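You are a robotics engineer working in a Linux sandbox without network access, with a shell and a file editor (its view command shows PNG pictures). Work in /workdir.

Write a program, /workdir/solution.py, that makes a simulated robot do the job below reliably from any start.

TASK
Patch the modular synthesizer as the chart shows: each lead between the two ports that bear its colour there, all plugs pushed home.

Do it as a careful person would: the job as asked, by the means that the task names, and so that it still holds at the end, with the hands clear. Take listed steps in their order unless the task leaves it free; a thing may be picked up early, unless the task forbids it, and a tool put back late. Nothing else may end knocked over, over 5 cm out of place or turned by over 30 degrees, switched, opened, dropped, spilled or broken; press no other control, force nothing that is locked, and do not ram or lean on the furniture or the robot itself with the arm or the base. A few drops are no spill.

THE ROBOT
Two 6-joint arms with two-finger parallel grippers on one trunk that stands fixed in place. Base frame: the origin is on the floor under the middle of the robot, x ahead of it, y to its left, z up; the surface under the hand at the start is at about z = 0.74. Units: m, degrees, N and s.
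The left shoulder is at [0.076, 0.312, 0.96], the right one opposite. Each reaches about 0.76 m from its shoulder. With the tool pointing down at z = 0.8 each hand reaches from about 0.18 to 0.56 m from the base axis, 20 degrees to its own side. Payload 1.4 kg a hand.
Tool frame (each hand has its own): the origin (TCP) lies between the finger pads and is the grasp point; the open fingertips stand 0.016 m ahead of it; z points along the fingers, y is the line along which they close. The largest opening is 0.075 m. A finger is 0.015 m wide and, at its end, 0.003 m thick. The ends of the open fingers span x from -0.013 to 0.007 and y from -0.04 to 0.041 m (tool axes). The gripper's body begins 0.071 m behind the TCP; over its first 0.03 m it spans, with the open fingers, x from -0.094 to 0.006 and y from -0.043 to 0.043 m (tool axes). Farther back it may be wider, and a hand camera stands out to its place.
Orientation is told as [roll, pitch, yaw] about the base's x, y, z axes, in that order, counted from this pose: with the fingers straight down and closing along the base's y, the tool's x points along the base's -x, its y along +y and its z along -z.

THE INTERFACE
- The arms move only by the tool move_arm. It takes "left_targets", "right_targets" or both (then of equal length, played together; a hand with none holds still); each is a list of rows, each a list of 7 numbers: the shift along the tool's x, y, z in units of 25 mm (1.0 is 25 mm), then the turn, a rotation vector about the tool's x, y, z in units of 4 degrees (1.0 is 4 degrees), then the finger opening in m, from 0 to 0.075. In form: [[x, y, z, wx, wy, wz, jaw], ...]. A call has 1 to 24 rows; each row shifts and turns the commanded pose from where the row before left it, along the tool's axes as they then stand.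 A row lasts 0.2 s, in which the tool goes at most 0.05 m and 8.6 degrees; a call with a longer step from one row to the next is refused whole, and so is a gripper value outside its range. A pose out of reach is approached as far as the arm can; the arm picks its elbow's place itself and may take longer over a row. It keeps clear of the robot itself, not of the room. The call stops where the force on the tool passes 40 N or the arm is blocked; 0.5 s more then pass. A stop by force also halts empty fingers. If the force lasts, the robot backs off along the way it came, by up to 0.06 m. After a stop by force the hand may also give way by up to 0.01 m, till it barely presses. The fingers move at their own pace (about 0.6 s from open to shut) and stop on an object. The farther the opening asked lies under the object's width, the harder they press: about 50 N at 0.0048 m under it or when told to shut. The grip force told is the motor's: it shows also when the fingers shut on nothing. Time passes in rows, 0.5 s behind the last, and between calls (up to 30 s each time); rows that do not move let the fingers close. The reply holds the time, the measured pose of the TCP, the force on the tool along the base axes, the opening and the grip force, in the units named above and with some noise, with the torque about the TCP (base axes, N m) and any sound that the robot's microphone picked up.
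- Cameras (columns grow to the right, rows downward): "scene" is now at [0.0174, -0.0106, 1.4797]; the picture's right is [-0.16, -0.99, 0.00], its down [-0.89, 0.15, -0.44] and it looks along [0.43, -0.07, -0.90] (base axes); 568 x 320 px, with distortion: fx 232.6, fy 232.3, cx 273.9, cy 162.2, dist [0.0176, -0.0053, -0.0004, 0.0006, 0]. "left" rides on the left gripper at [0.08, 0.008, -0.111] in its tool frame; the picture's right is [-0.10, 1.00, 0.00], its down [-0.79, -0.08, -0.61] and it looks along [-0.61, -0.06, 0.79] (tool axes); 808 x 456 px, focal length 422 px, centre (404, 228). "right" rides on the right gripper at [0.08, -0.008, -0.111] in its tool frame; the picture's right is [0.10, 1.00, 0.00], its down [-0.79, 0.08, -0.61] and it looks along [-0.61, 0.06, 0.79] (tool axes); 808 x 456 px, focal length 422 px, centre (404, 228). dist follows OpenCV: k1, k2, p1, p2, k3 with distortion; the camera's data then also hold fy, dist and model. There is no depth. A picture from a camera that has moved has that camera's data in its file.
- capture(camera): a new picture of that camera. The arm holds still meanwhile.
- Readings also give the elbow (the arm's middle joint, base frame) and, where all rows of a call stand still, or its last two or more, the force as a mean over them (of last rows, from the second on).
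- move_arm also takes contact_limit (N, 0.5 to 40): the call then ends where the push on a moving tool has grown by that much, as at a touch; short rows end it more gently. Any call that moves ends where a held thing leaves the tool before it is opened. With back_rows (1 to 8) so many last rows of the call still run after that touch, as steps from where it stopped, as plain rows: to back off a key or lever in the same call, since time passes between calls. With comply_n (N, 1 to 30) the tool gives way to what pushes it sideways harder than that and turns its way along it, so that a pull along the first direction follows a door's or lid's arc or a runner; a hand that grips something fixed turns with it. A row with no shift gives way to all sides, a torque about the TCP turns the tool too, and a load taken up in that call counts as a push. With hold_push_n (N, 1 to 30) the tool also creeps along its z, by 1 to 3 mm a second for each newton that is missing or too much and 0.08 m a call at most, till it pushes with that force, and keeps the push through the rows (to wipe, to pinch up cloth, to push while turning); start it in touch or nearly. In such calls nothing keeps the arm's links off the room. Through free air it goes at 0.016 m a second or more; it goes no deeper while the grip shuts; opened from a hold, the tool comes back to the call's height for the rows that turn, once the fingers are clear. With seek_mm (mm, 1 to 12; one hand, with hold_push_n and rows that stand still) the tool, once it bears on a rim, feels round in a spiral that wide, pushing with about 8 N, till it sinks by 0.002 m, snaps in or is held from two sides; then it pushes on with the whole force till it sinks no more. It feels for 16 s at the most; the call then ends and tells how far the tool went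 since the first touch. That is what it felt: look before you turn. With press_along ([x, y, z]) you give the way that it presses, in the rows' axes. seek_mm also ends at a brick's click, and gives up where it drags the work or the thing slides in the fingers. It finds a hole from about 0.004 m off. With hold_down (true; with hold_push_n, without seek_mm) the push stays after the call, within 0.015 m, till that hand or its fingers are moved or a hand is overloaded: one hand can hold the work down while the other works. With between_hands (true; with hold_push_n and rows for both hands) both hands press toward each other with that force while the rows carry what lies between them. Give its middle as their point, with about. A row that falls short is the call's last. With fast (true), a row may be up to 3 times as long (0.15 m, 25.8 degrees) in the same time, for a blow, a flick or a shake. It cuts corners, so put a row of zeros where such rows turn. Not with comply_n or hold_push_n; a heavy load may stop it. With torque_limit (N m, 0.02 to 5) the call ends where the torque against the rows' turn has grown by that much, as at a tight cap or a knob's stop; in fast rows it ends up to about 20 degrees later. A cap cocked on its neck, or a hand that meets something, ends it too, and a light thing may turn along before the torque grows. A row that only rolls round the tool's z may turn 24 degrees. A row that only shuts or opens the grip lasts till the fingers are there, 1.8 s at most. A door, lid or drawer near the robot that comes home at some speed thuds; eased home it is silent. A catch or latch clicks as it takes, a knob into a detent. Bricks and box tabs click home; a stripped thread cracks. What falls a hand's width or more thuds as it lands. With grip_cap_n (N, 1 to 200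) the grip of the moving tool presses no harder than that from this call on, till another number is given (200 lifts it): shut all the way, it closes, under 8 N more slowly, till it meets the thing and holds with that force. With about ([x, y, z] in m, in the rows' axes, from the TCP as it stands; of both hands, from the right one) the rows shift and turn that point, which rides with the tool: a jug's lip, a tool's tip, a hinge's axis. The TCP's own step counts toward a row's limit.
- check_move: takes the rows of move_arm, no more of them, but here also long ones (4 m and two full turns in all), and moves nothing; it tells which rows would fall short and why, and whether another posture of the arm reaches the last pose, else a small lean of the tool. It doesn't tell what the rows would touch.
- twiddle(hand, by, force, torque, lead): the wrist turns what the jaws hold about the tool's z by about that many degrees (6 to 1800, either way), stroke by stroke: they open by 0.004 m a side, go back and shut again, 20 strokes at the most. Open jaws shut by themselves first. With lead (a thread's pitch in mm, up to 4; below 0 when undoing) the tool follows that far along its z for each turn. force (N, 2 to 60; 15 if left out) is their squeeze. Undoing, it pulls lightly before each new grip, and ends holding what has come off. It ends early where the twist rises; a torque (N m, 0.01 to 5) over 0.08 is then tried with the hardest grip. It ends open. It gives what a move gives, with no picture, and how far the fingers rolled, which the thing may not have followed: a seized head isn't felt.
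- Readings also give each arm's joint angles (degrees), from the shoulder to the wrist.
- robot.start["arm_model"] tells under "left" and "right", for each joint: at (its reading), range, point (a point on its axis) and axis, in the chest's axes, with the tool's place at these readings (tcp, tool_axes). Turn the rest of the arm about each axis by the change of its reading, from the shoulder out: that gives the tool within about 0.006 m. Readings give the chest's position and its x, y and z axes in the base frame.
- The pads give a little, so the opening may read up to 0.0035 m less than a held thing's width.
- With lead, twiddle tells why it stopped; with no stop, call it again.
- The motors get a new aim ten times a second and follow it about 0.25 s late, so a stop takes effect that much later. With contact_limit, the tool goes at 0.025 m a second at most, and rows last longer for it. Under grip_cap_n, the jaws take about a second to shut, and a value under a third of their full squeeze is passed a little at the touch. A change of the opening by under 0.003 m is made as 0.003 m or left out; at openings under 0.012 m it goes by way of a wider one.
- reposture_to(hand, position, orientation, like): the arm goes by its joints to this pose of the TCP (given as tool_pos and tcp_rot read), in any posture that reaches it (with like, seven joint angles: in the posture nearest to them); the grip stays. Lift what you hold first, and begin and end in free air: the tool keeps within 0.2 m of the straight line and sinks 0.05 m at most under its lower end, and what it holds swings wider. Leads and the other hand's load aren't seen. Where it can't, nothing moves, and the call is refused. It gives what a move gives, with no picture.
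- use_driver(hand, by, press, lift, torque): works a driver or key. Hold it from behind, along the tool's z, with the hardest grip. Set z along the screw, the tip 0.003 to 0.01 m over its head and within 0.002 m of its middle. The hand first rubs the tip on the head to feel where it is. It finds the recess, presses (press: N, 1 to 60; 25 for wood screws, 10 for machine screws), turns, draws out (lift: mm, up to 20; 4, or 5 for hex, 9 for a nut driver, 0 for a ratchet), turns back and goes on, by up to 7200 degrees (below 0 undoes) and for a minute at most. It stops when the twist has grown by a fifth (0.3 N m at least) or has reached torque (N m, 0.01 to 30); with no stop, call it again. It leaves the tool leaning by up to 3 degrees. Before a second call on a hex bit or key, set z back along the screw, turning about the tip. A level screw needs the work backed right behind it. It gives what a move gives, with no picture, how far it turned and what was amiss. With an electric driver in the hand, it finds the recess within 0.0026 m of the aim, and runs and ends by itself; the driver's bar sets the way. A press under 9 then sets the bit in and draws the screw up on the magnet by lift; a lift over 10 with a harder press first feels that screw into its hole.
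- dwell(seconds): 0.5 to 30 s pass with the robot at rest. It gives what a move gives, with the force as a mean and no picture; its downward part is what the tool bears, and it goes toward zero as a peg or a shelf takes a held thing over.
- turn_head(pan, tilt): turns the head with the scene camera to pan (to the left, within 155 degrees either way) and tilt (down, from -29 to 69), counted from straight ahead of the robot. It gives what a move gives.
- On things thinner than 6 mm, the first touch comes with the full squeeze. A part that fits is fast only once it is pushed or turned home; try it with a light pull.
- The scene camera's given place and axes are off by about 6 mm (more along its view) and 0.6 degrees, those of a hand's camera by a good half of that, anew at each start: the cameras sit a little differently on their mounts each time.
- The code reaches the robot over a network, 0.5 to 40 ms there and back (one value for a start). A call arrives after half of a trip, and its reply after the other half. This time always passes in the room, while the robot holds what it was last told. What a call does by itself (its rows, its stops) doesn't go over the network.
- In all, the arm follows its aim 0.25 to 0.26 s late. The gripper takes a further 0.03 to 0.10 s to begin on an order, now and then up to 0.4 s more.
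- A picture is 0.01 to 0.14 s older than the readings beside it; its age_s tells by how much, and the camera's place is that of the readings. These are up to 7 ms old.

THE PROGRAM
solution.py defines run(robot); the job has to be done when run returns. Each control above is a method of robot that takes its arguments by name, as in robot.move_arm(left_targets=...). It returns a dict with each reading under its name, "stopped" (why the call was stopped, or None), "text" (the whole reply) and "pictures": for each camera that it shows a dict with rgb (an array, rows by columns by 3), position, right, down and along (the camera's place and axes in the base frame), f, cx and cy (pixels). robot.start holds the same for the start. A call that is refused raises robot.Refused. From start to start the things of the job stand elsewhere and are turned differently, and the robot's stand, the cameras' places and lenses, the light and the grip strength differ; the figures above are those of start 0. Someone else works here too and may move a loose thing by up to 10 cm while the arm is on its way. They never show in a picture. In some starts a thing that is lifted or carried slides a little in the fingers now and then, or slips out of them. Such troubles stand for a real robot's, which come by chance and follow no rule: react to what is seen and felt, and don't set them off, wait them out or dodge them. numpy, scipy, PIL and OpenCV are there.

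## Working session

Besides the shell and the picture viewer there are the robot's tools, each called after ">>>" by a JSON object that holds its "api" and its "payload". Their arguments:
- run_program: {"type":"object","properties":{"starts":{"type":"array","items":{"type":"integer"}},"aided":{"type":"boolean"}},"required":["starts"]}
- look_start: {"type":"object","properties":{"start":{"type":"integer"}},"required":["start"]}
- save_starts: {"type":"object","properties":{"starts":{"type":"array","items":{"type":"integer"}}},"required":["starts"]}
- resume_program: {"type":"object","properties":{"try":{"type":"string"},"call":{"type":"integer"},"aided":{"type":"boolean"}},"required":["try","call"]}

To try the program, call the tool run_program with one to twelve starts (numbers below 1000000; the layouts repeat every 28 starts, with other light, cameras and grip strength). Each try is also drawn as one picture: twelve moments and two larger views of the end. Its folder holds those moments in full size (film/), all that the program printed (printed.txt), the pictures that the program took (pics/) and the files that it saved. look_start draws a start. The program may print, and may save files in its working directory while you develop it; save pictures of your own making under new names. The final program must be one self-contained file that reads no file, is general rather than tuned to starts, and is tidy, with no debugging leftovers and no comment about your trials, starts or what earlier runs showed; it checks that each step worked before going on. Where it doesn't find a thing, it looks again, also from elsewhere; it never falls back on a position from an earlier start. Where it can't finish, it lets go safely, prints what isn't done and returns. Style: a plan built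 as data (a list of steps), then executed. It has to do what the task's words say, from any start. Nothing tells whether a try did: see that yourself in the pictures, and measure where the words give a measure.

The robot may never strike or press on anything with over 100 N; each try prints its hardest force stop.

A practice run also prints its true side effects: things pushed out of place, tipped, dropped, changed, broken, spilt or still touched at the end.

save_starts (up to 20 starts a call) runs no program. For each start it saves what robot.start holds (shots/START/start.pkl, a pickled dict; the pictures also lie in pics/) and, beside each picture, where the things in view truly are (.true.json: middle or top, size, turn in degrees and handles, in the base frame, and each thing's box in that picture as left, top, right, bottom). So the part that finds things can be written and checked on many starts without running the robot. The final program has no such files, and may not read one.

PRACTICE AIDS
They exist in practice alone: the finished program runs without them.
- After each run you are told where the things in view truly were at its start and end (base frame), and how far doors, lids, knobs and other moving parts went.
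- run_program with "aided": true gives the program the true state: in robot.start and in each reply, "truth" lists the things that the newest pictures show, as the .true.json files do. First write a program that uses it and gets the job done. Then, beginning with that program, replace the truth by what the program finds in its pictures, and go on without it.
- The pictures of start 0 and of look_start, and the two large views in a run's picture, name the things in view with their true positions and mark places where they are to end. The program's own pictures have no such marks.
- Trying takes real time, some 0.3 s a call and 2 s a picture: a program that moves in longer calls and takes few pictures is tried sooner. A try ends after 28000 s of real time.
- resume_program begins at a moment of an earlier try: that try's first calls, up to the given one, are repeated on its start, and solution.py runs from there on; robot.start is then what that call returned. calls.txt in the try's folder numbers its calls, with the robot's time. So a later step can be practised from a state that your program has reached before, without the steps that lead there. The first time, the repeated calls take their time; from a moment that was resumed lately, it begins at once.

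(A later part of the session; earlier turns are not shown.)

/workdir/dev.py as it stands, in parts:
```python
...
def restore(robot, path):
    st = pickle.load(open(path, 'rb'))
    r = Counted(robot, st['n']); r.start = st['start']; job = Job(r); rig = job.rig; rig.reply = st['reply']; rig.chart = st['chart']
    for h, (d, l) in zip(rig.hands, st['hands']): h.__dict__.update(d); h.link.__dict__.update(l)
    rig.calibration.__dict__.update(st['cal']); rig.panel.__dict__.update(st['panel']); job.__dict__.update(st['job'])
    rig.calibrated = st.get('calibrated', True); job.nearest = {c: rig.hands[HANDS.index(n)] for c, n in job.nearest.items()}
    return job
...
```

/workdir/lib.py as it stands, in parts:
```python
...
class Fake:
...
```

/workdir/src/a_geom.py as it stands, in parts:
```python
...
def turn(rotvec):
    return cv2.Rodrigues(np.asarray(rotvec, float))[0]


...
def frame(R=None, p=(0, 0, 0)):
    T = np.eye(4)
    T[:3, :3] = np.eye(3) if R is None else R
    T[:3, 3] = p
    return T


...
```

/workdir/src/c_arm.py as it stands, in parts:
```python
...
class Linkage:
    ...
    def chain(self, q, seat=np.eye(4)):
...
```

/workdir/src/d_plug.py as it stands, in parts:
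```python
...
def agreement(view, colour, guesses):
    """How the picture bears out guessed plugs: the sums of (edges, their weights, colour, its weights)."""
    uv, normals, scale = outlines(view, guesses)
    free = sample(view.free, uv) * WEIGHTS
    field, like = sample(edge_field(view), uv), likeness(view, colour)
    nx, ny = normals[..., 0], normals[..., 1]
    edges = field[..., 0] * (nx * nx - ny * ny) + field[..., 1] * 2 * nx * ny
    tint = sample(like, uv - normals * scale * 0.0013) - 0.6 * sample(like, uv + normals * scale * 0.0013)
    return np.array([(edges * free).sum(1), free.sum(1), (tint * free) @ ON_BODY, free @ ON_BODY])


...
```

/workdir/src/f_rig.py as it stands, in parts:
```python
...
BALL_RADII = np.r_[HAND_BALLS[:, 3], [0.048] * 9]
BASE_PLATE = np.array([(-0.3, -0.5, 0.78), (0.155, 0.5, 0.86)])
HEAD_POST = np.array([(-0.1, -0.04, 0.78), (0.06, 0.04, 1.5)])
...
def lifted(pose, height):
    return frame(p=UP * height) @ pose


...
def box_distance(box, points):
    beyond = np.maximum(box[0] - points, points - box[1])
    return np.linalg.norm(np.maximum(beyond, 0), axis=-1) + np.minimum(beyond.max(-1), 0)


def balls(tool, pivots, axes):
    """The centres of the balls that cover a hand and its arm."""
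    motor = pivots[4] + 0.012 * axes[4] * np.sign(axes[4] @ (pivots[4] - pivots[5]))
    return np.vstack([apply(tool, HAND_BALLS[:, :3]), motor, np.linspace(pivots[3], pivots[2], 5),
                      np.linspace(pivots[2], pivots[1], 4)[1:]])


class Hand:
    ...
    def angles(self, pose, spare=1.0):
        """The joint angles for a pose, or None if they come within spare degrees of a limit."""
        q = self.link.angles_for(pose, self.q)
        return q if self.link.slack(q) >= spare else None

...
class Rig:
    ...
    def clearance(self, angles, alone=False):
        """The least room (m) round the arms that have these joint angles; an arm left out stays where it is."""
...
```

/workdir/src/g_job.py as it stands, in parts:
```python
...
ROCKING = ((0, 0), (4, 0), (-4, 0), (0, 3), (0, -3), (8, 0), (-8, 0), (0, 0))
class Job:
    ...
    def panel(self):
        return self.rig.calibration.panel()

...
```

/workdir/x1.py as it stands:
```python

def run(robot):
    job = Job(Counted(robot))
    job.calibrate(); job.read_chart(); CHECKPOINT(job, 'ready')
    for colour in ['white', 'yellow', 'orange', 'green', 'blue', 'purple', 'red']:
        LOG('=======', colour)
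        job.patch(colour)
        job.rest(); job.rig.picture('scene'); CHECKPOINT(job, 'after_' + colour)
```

View /workdir/view/b.png

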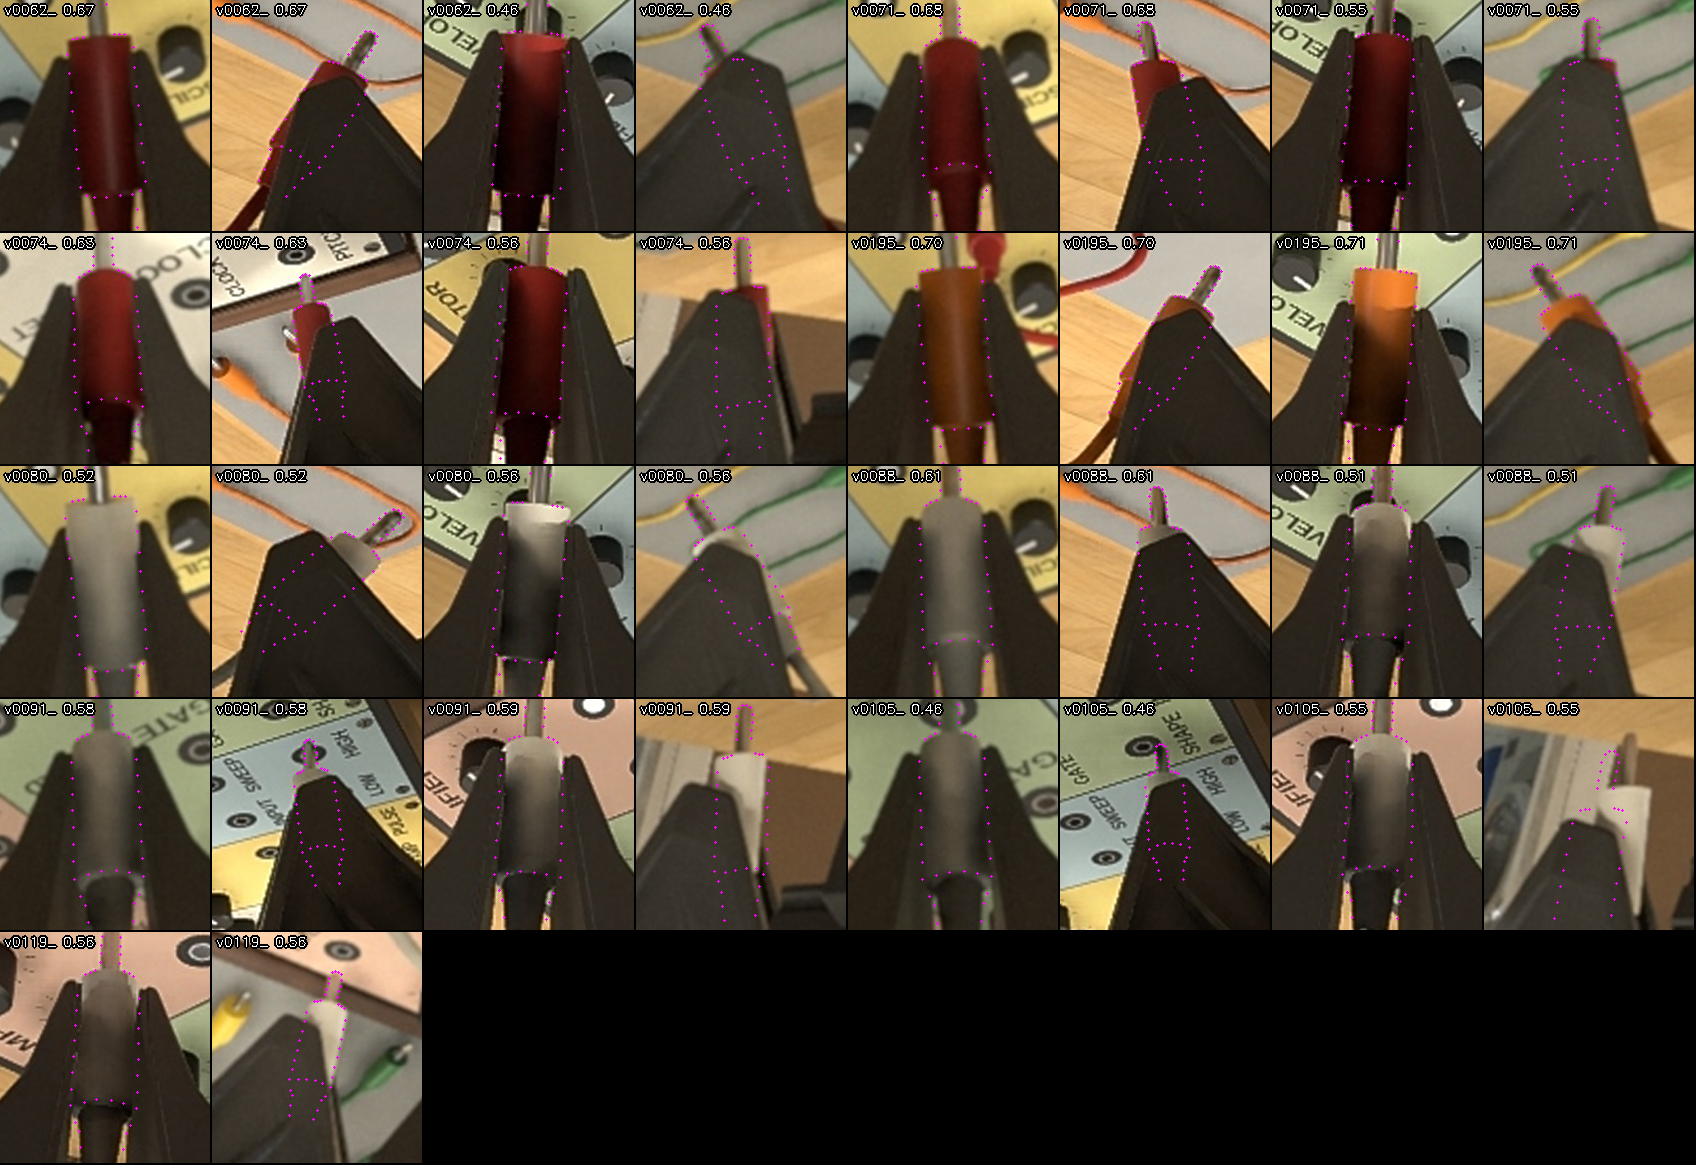

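```bash
cd /workdir && sed -i 's/tint = sample(like, uv - normals \* scale \* 0.0013) - 0.6 \* sample(like, uv + normals \* scale \* 0.0013)/tint = sample(like, uv - normals * (scale * 0.0008 + 2.5)) - 0.6 * sample(like, uv + normals * (scale * 0.0008 + 1))/' src/d_plug.py && python3 t9.py | grep 'yellow\|white\|0181\|0190\|0057' | cut -c1-170; grep -n "robot's body" runs/034_start0/log.txt | cut -c1-420; cat > t4.py <<'E'
from lib import *
ck=[f for f in sorted(glob.glob('runs/034_start0/ck_*over.pkl'))]; print(ck)
job=restore(Fake(),[c for c in ck if '_8' in c or '_9' in c][0]); rig=job.rig; hand=rig.hands[0]
print(hand.pose, np.degrees(hand.q), job.panel[:3,3])
def rep(pose):
    q=hand.angles(pose); c=balls(*hand.link.chain(q))
    for nm,b in (('post',HEAD_POST),('plate',BASE_PLATE)):
        d=box_distance(b,c)-BALL_RADII; print('  ',nm,d.argmin(),round(d.min()*1000),c[d.argmin()],end='')
    print('  clear',round(1000*rig.clearance({hand:q},True)),np.degrees(q))
p=lifted(hand.pose,-0.018)
for pitch,lean in ROCKING: print(pitch,lean,end=''); rep(p@frame(turn(np.radians([lean,pitch,0]))))
E
python3 t4.py
```

```text
start0/v0057_hang_red.pkl 0.27 0.76 0.0 [368.6 214.  935.2] [-0.05 -0.16 -0.99] old [-1.3 -2.5  0.5] []
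start0/v0181_hang_orange+.pkl 0.4 0.81 0.13 [372.4 208.7 923.4] [ 0.06  0.03 -1.  ] old [ -2.5 -11.6   6.6] []
start0/v0181_hang_orange.pkl 0.4 0.81 0.25 [379.9 201.9 915.5] [ 0.05 -0.07 -1.  ] old [-9.9 -4.8 14.5] []
start0/v0190_hang_orange.pkl 0.28 0.77 0.0 [378.4 214.4 920.3] [-0.   -0.13 -0.99] old [-2.6 -4.8  0.5] []
start0/v0048_hang_white+.pkl 0.41 0.6 0.34 [ 362.7 -210.2  932.2] [ 0.06  0.   -1.  ] old [ 1.5 -1.5  0.3] []
start0/v0048_hang_white.pkl 0.41 0.53 0.39 [ 364.6 -215.6  929.8] [ 0.01 -0.   -1.  ] old [-0.5  3.9  2.7] []
start0/v0050_hang_white.pkl 0.27 0.68 0.0 [ 365.4 -212.1  930.2] [ 0.04 -0.01 -1.  ] old [-0.8  1.5  1. ] []
start0/v0052_hang_white.pkl 0.28 0.69 0.0 [ 364.9 -211.1  930.7] [ 0.03  0.01 -1.  ] old [-12.2  -5.6  -7.1] []
start0/v0054_hang_white.pkl 0.28 0.64 0.0 [ 361.5 -213.6  929.3] [ 0.07  0.04 -1.  ] old [-17.8  -9.2  -9.7] []
start0/v0067_hang_white+.pkl 0.41 0.62 0.36 [ 367.9 -206.1  930.5] [ 0.09  0.01 -1.  ] old [10.3 -7.3 -5. ] []
start0/v0067_hang_white.pkl 0.43 0.46 0.4 [ 370.  -213.3  928.9] [ 0.04  0.01 -1.  ] old [ 8.1 -0.1 -3.4] []
start0/v0069_hang_white.pkl 0.29 0.67 0.0 [ 371.8 -209.4  928.9] [ 0.05  0.04 -1.  ] old [10.2 -2.3  2.4] []
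start0/v0071_hang_white.pkl 0.28 0.6 0.0 [ 371.3 -211.6  928.8] [ 0.04  0.04 -1.  ] old [ 2.2 -4.4  7.8] []
start0/v0073_hang_white.pkl 0.29 0.7 0.0 [ 370.8 -210.7  928.7] [ 0.04  0.05 -1.  ] old [ 2.8 -4.7 -1.3] []
start0/v0147_hang_yellow+.pkl 0.45 0.68 0.26 [ 381.1 -219.8  927.4] [ 0.05  0.02 -1.  ] old [-8.2  6.5  4.4] (array([-4.1,  0.8,  0.6]), 3)
start0/v0147_hang_yellow.pkl 0.42 0.66 0.21 [ 375.1 -223.2  927.4] [ 0.05  0.02 -1.  ] old [-2.3  9.9  4.4] (array([1.9, 4.2, 0.6]), 3)
start0/v0149_hang_yellow.pkl 0.29 0.61 0.0 [ 379.5 -221.3  929.6] [ 0.03  0.06 -1.  ] old [-2.   3.4  0.6] (array([-2.5,  2.3, -1.6]), 3)
start0/v0151_hang_yellow.pkl 0.29 0.66 0.0 [ 378.7 -220.7  929.5] [ 0.02  0.08 -1.  ] old [ 0.5 -0.6  0.2] (array([-0.7, -0.3, -1.5]), 3)
start0/v0153_hang_yellow.pkl 0.28 0.63 0.0 [ 385.7 -230.8  930.3] [-0.05  0.15 -0.99] old [-0.3  0.1  0.3] (array([ 0.3, -1.2, -1.3]), 5)
start0/v0165_hang_yellow+.pkl 0.43 0.67 0.3 [ 382.3 -223.   928. ] [ 0.08 -0.01 -1.  ] old [-8.1  6.3  4.5] (array([-5.3,  1. , -0. ]), 3)
start0/v0165_hang_yellow.pkl 0.41 0.66 0.13 [ 376.9 -228.2  928.1] [ 0.06 -0.02 -1.  ] old [-2.7 11.5  4.5] (array([ 0.1,  6.2, -0.1]), 3)
start0/v0167_hang_yellow.pkl 0.28 0.63 0.0 [ 378.  -222.2  930.3] [ 0.06 -0.03 -1.  ] old [ 0.6 -1.6 -0.1] (array([-1. ,  0.2, -2.3]), 3)
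start0/v0169_hang_yellow.pkl 0.29 0.63 0.0 [ 378.1 -224.7  929.2] [ 0.04 -0.01 -1.  ] old [ 2.1 -4.2 -0.2] (array([ 3.9, -2.3, -1.2]), 3)
start0/v0171_hang_yellow.pkl 0.28 0.58 0.0 [ 389.6 -240.   933.2] [ 0.01  0.04 -1.  ] old [-3.   5.7  1.7] (array([ 2.4, -2. , -1.2]), 5)
246:#100 move_arm t=134.6 {'hold_push_n': 20, 'about': [0.0012148577478876543, -0.0003296831926369037, 0.0252071016512172]} L 8 [0.3094, -0.0562, 0.8274] F[-0.4, 0.5, 19.1] w0.0097/50.2  ["left hand out of reach, approached as far as the arm can: row 1 (row 1: the arm would meet the robot's body; short by 0.0 m and 0.0 degrees)"]
248:#101 move_arm t=135.8 {'hold_push_n': 20, 'about': [0.0012148577478876543, -0.0003296831926369037, 0.0252071016512172]} L 8 [0.3097, -0.0562, 0.8272] F[-2.0, 2.2, 19.9] w0.0097/50.6  ["left hand out of reach, approached as far as the arm can: row 3 (row 3: the arm would meet the robot's body; short by 0.0 m and 1.0 degrees)"]
['runs/034_start0/ck_117_over.pkl', 'runs/034_start0/ck_89_over.pkl']
[[-0.766  0.575  0.289  0.304]
 [ 0.539  0.818 -0.2   -0.037]
 [-0.352  0.003 -0.936  0.837]
 [ 0.     0.     0.     1.   ]] [ 56.063  28.449 100.839  27.313  96.691  19.725] [0.316 0.004 0.788]
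0 0   post 11 97 [0.176 0.127 1.157]   plate 5 31 [0.202 0.021 0.902]  clear 31 [ 56.114  30.293 102.562  23.796  96.704  19.774]
4 0   post 11 99 [0.185 0.118 1.153]   plate 5 39 [0.206 0.018 0.91 ]  clear 35 [55.541 33.08  97.418 29.91  95.225 19.57 ]
-4 0   post 11 96 [0.168 0.136 1.161]   plate 5 22 [0.197 0.023 0.894]  clear 22 [ 56.718  27.767 107.506  17.631  98.241  19.897]
0 3   post 11 102 [0.178 0.132 1.158]   plate 5 33 [0.205 0.026 0.902]  clear 33 [ 54.924  29.624 103.86   22.127  93.436  18.579]
0 -3   post 11 93 [0.174 0.122 1.156]   plate 5 28 [0.198 0.016 0.902]  clear 28 [ 57.28   31.101 101.135  25.583  99.922  21.021]
8 0   post 11 102 [0.194 0.109 1.147]   plate 5 48 [0.211 0.015 0.917]  clear 35 [55.    36.119 92.055 36.007 93.805 19.292]
-8 0   post 10 94 [0.189 0.099 1.128]   plate 5 14 [0.193 0.026 0.885]  clear 14 [ 57.352  25.519 112.262  11.383  99.831  19.929]
0 0   post 11 97 [0.176 0.127 1.157]   plate 5 31 [0.202 0.021 0.902]  clear 31 [ 56.114  30.293 102.562  23.796  96.704  19.774]
```

```bash
cd /workdir && wc -l src/*.py dev.py x1.py && cat src/a_geom.py src/b_panel.py
```

```text
  138 src/a_geom.py
  125 src/b_panel.py
  170 src/c_arm.py
  306 src/d_plug.py
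   83 src/e_chart.py
  281 src/f_rig.py
  404 src/g_job.py
   82 dev.py
    8 x1.py
 1597 total
import numpy as np
import cv2
from scipy.interpolate import interp1d
from scipy.optimize import least_squares
from scipy.spatial.transform import Rotation

cv2.setNumThreads(1)

HANDS = ('left', 'right')
UP = np.array([0.0, 0.0, 1.0])


# ---------------------------------------------------------------- geometry

def unit(v):
    return v / np.sqrt(np.einsum('...i,...i', v, v) + 1e-20)[..., None]


def turn(rotvec):
    return cv2.Rodrigues(np.asarray(rotvec, float))[0]


def rotvec(R):
    return Rotation.from_matrix(R).as_rotvec()


def frame(R=None, p=(0, 0, 0)):
    T = np.eye(4)
    T[:3, :3] = np.eye(3) if R is None else R
    T[:3, 3] = p
    return T


def inverse(T):
    return frame(T[:3, :3].T, -T[:3, :3].T @ T[:3, 3])


def apply(T, points):
    return np.asarray(points, float) @ T[:3, :3].T + T[:3, 3]


def nudge(x):
    """The small motion given by a shift and a rotation vector."""
    return frame(turn(x[3:6]), x[:3])


def gap(A, B):
    """Distance (m) and angle (degrees) between two poses."""
    return (np.linalg.norm(A[:3, 3] - B[:3, 3]),
            np.degrees(np.linalg.norm(rotvec(A[:3, :3].T @ B[:3, :3]))))


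def tool_axes(roll, pitch, yaw):
    angles = Rotation.from_euler('xyz', [roll, pitch, yaw], degrees=True)
    return angles.as_matrix() @ np.diag([-1.0, 1.0, -1.0])


def tool_pose(reply, hand):
    return frame(tool_axes(*reply[hand + '_tcp_rot']), reply[hand + '_tool_pos'])


class View:
    """A picture with its camera; pose is the best estimate of where the camera truly was."""

    def __init__(self, picture):
        self.rgb = np.ascontiguousarray(picture['rgb'])
        self.gray = cv2.cvtColor(self.rgb, cv2.COLOR_RGB2GRAY).astype(np.float32)
        axes = np.array([picture['right'], picture['down'], picture['along']]).T
        self.told = frame(Rotation.from_matrix(axes).as_matrix(), picture['position'])
        self.pose = self.told.copy()
        self.f = np.array([picture['f'], picture.get('fy', picture['f'])], float)
        self.c = np.array([picture['cx'], picture['cy']], float) - 0.5
        self.dist = np.array(picture['dist'], float) if 'dist' in picture else None
        self.size = np.array(self.gray.shape[::-1])
        self.cast, self.maps = np.array([0.03, 0.08], np.float32), {}
        self.free = self.frame_mask()       # 0 where something hides what is looked for

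    def frame_mask(self):
        return np.pad(np.ones(self.size[::-1] - 4, np.float32), 2)

    def pixels(self, local):
        """Pixels of points given in the camera's frame."""
        xy = local[..., :2] / np.maximum(local[..., 2:], 1e-3)
        if self.dist is not None:
            k1, k2, p1, p2, k3 = self.dist
            xy = np.clip(xy, -2, 2)
            x, y = xy[..., 0], xy[..., 1]
            r2 = x * x + y * y
            k = 1 + r2 * (k1 + r2 * (k2 + r2 * k3))
            xy = np.stack([x * k + 2 * p1 * x * y + p2 * (r2 + 2 * x * x),
                           y * k + p1 * (r2 + 2 * y * y) + 2 * p2 * x * y], -1)
        return xy * self.f + self.c

    def project(self, points):
        return self.pixels(apply(inverse(self.pose), points))

    def inside(self, uv, margin=0):
        return np.all((uv >= margin) & (uv <= self.size - 1 - margin), -1)

    def rays(self, uv):
        xy = (np.asarray(uv, float) - self.c) / self.f
        return np.concatenate([xy, np.ones_like(xy[..., :1])], -1) @ self.pose[:3, :3].T

    def on_level(self, uv, z):
        rays = self.rays(uv)
        return self.pose[:3, 3] + rays * (z - self.pose[2, 3]) / rays[..., 2:]


def sample(image, uv):
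    """Bilinear values of an image at pixel places of any shape."""
    flat = np.asarray(uv, np.float32).reshape(-1, 2)
    n = len(flat)
    grid = np.zeros((-(-n // 1024) * 1024, 2), np.float32)
    grid[:n] = flat
    out = cv2.remap(image, grid.reshape(-1, 1024, 2), None, cv2.INTER_LINEAR, borderMode=cv2.BORDER_REPLICATE)
    return out.reshape((-1,) + image.shape[2:])[:n].reshape(np.shape(uv)[:-1] + image.shape[2:])


class Sheet:
    """A raster on a plane: rows run along the plane's x, columns along its y."""

    def __init__(self, x0, x1, y0, y1, pitch):
        self.origin, self.pitch = np.array([x0, y0]), pitch
        x, y = np.meshgrid(np.arange(x0, x1, pitch), np.arange(y0, y1, pitch), indexing='ij')
        self.points = np.stack([x, y, 0 * x], -1).astype(np.float32)

    def index(self, xy):
        return np.round((np.asarray(xy)[..., :2] - self.origin) / self.pitch).astype(int)

    def place(self, index):
        return self.origin + np.asarray(index) * self.pitch

    def draw(self, view, image, plane_in_camera):
        """The image as it falls on the plane, and where it does."""
        local = apply(plane_in_camera, self.points)
        uv = view.pixels(local).astype(np.float32)
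        seen = view.inside(uv) & (local[..., 2] > 0.02)
        return cv2.remap(image, uv, None, cv2.INTER_LINEAR, borderMode=cv2.BORDER_REPLICATE), seen


# ---------------------------------------------------------------- the synthesizer's panel
# Panel frame: the origin is in the middle of the front row of ports, x to the back, y to the left.

TABLE_Z = 0.74
PANEL_Z = TABLE_Z + 0.048
PORT_PITCH, ROW_PITCH = 0.0304, 0.036
PORTS = {(row, col): np.array([row * ROW_PITCH, (4.5 - col) * PORT_PITCH, 0.0])
         for row in range(2) for col in range(10)}
MODULE_TINTS = np.array([(215, 208, 190), (235, 208, 110), (190, 208, 208), (200, 215, 155), (235, 190, 160)])


def panel_sketch(points):
    """The rough look of the synthesizer from above, at points of the panel frame."""
    x, y = points[..., 0], points[..., 1]
    rgb = np.empty(x.shape + (3,), np.float32)
    rgb[:] = (70, 55, 45)
    face = (x > -0.024) & (x < 0.104) & (abs(y) < 5 * PORT_PITCH)
    rgb[face] = MODULE_TINTS[np.clip((2.5 - y / (2 * PORT_PITCH)).astype(int), 0, 4)][face]
    across = y % PORT_PITCH - PORT_PITCH / 2
    for row, radius in ((0, 0.0057), (ROW_PITCH, 0.0057), (0.075, 0.009)):
        rgb[face & (np.hypot(x - row, across) < radius)] = 55
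    return rgb


def opponent(rgb):
    """Log brightness and two colour differences, which a colour cast only shifts."""
    r, g, b = np.moveaxis(np.log(rgb.astype(np.float32) + 12), -1, 0)
    return np.stack([(r + g + b) / 3, 3 * (r - g), 1.5 * (g - b)], -1)


def find_panel_roughly(view):
    """The best match of the sketch in a picture: (score, panel pose)."""
    sheet = Sheet(0.10, 0.65, -0.42, 0.42, 0.003)
    rgb, _ = sheet.draw(view, view.rgb, inverse(view.pose) @ frame(p=(0, 0, PANEL_Z)))
    look = cv2.GaussianBlur(opponent(rgb), (0, 0), 1.0)
    stamp = Sheet(-0.029, 0.109, -0.162, 0.162, sheet.pitch)
    sketch = cv2.GaussianBlur(opponent(panel_sketch(stamp.points)), (0, 0), 1.0)
    best = (-1.0, None)
    for yaw in np.radians(np.arange(-45, 46, 3)):
        spin = frame(turn(UP * yaw), (0.37, 0, 0)) @ frame(p=(-0.37, 0, 0))
        cells = (apply(spin, sheet.points)[..., :2] - sheet.origin) / sheet.pitch
        turned = cv2.remap(look, cells[..., ::-1].astype(np.float32), None, cv2.INTER_LINEAR,
                           borderMode=cv2.BORDER_REPLICATE)
        _, score, _, (col, row) = cv2.minMaxLoc(cv2.matchTemplate(turned, sketch, cv2.TM_CCOEFF_NORMED))
        if score > best[0]:
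            best = (score, spin @ frame(p=(*(sheet.place((row, col)) - stamp.origin), PANEL_Z)))
    return best


def peak(scores):
    """The highest score of a map and its place to a fraction of a cell; no score on the map's rim."""
    _, top, _, (col, row) = cv2.minMaxLoc(scores)
    if not (0 < row < scores.shape[0] - 1 and 0 < col < scores.shape[1] - 1):
        return 0.0, np.zeros(2)
    lines = scores[row - 1:row + 2, col], scores[row, col - 1:col + 2]
    return top, np.array([row, col]) + [(a - c) / min(2 * (a - 2 * b + c), -1e-6) for a, b, c in lines]


def fit_plane_pose(view, guess, points, uv, trust):
    """The plane's pose in the camera from its points and their pixels, and which of them agree."""
    def misses(x, keep=slice(None)):
        return view.pixels(apply(guess @ nudge(x), points[keep])) - uv[keep]

    def solve(keep):
        return least_squares(lambda x: np.r_[misses(x, keep).ravel(), x[:3] * 30, x[3:] * trust], np.zeros(6),
                             loss='soft_l1', f_scale=0.4, x_scale=[0.01] * 3 + [0.05] * 3).x

    keep = np.linalg.norm(misses(solve(slice(None))), axis=1) < 2.0
    if keep.sum() >= 4:
        x = solve(keep)
        return guess @ nudge(x), np.linalg.norm(misses(x), axis=1) < 1.2
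    return guess, keep


class Panel:
    """Follows the panel in the hand cameras' pictures, by its ports and by the print learnt from a clear view."""

    def __init__(self):
        self.sheet = Sheet(-0.055, 0.130, -0.185, 0.185, 0.0005)
        ring = np.min([np.hypot(*np.moveaxis(self.sheet.points[..., :2] - p[:2], -1, 0)) for p in PORTS.values()], 0)
        self.face = cv2.GaussianBlur(np.where(ring < 0.0057, 60, 200).astype(np.float32), (0, 0), 1.2)
        self.marks = [(p[:2], (0.008, 0.008)) for p in PORTS.values()]
        self.learnt = False

    def learn(self, view, in_camera):
        self.face = self.sheet.draw(view, view.gray, in_camera)[0]
        self.marks += [(p[:2] - (0.0125, 0), (0.005, 0.013)) for p in PORTS.values()]
        self.marks += [(np.array([0.095, p[1]]), (0.005, 0.012)) for p in PORTS.values() if p[0] == 0]
        self.marks += [(np.array([-0.022, k * 2 * PORT_PITCH + PORT_PITCH]), (0.005, 0.011)) for k in range(-2, 2)]
        self.learnt = True

    def match(self, view, in_camera, reach):
        """Marks found within reach of where they are expected: their places and their shifts on the plane."""
        gray, seen = self.sheet.draw(view, view.gray, in_camera)
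        margin = int(reach / self.sheet.pitch)
        places, shifts = [], []
        for centre, half in self.marks:
            (r0, c0), (r1, c1) = self.sheet.index(centre - half), self.sheet.index(centre + half) + 1
            if not seen[r0:r1, c0:c1].all():
                continue
            window = gray[r0 - margin:r1 + margin, c0 - margin:c1 + margin]
            score, at = peak(cv2.matchTemplate(window, self.face[r0:r1, c0:c1], cv2.TM_CCOEFF_NORMED))
            if score > (0.7 if self.learnt else 0.55):
                places.append([*centre, 0])
                shifts.append([*((at - margin) * self.sheet.pitch), 0])
        return np.array(places).reshape(-1, 3), np.array(shifts).reshape(-1, 3)

    def locate(self, view, guess, trusted):
        """The panel's pose in the camera and the marks that bear it out; or None. A trusted guess has its tilt right."""
        pose = guess
        for reach in (0.014, 0.006, 0.003):
            places, shifts = self.match(view, pose, reach)
            if len(places) < 7:
                return None
            apart = np.linalg.norm(shifts[:, None] - shifts[None], axis=2)
            alike = apart < 0.002 + 0.08 * np.linalg.norm(places[:, None] - places[None], axis=2)
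            keep = alike.mean(1) > 0.6 * alike.mean(1).max()
            places, uv = places[keep], view.pixels(apply(pose, places + shifts))[keep]
            pose, agree = fit_plane_pose(view, guess if trusted else pose, places, uv, 40 if trusted else 6)
            if agree.sum() < 7:
                return None
        printed = ~np.isin(places[agree, 0], (0, ROW_PITCH))
        return (pose, places[agree]) if printed.sum() >= 3 or not self.learnt else None
```

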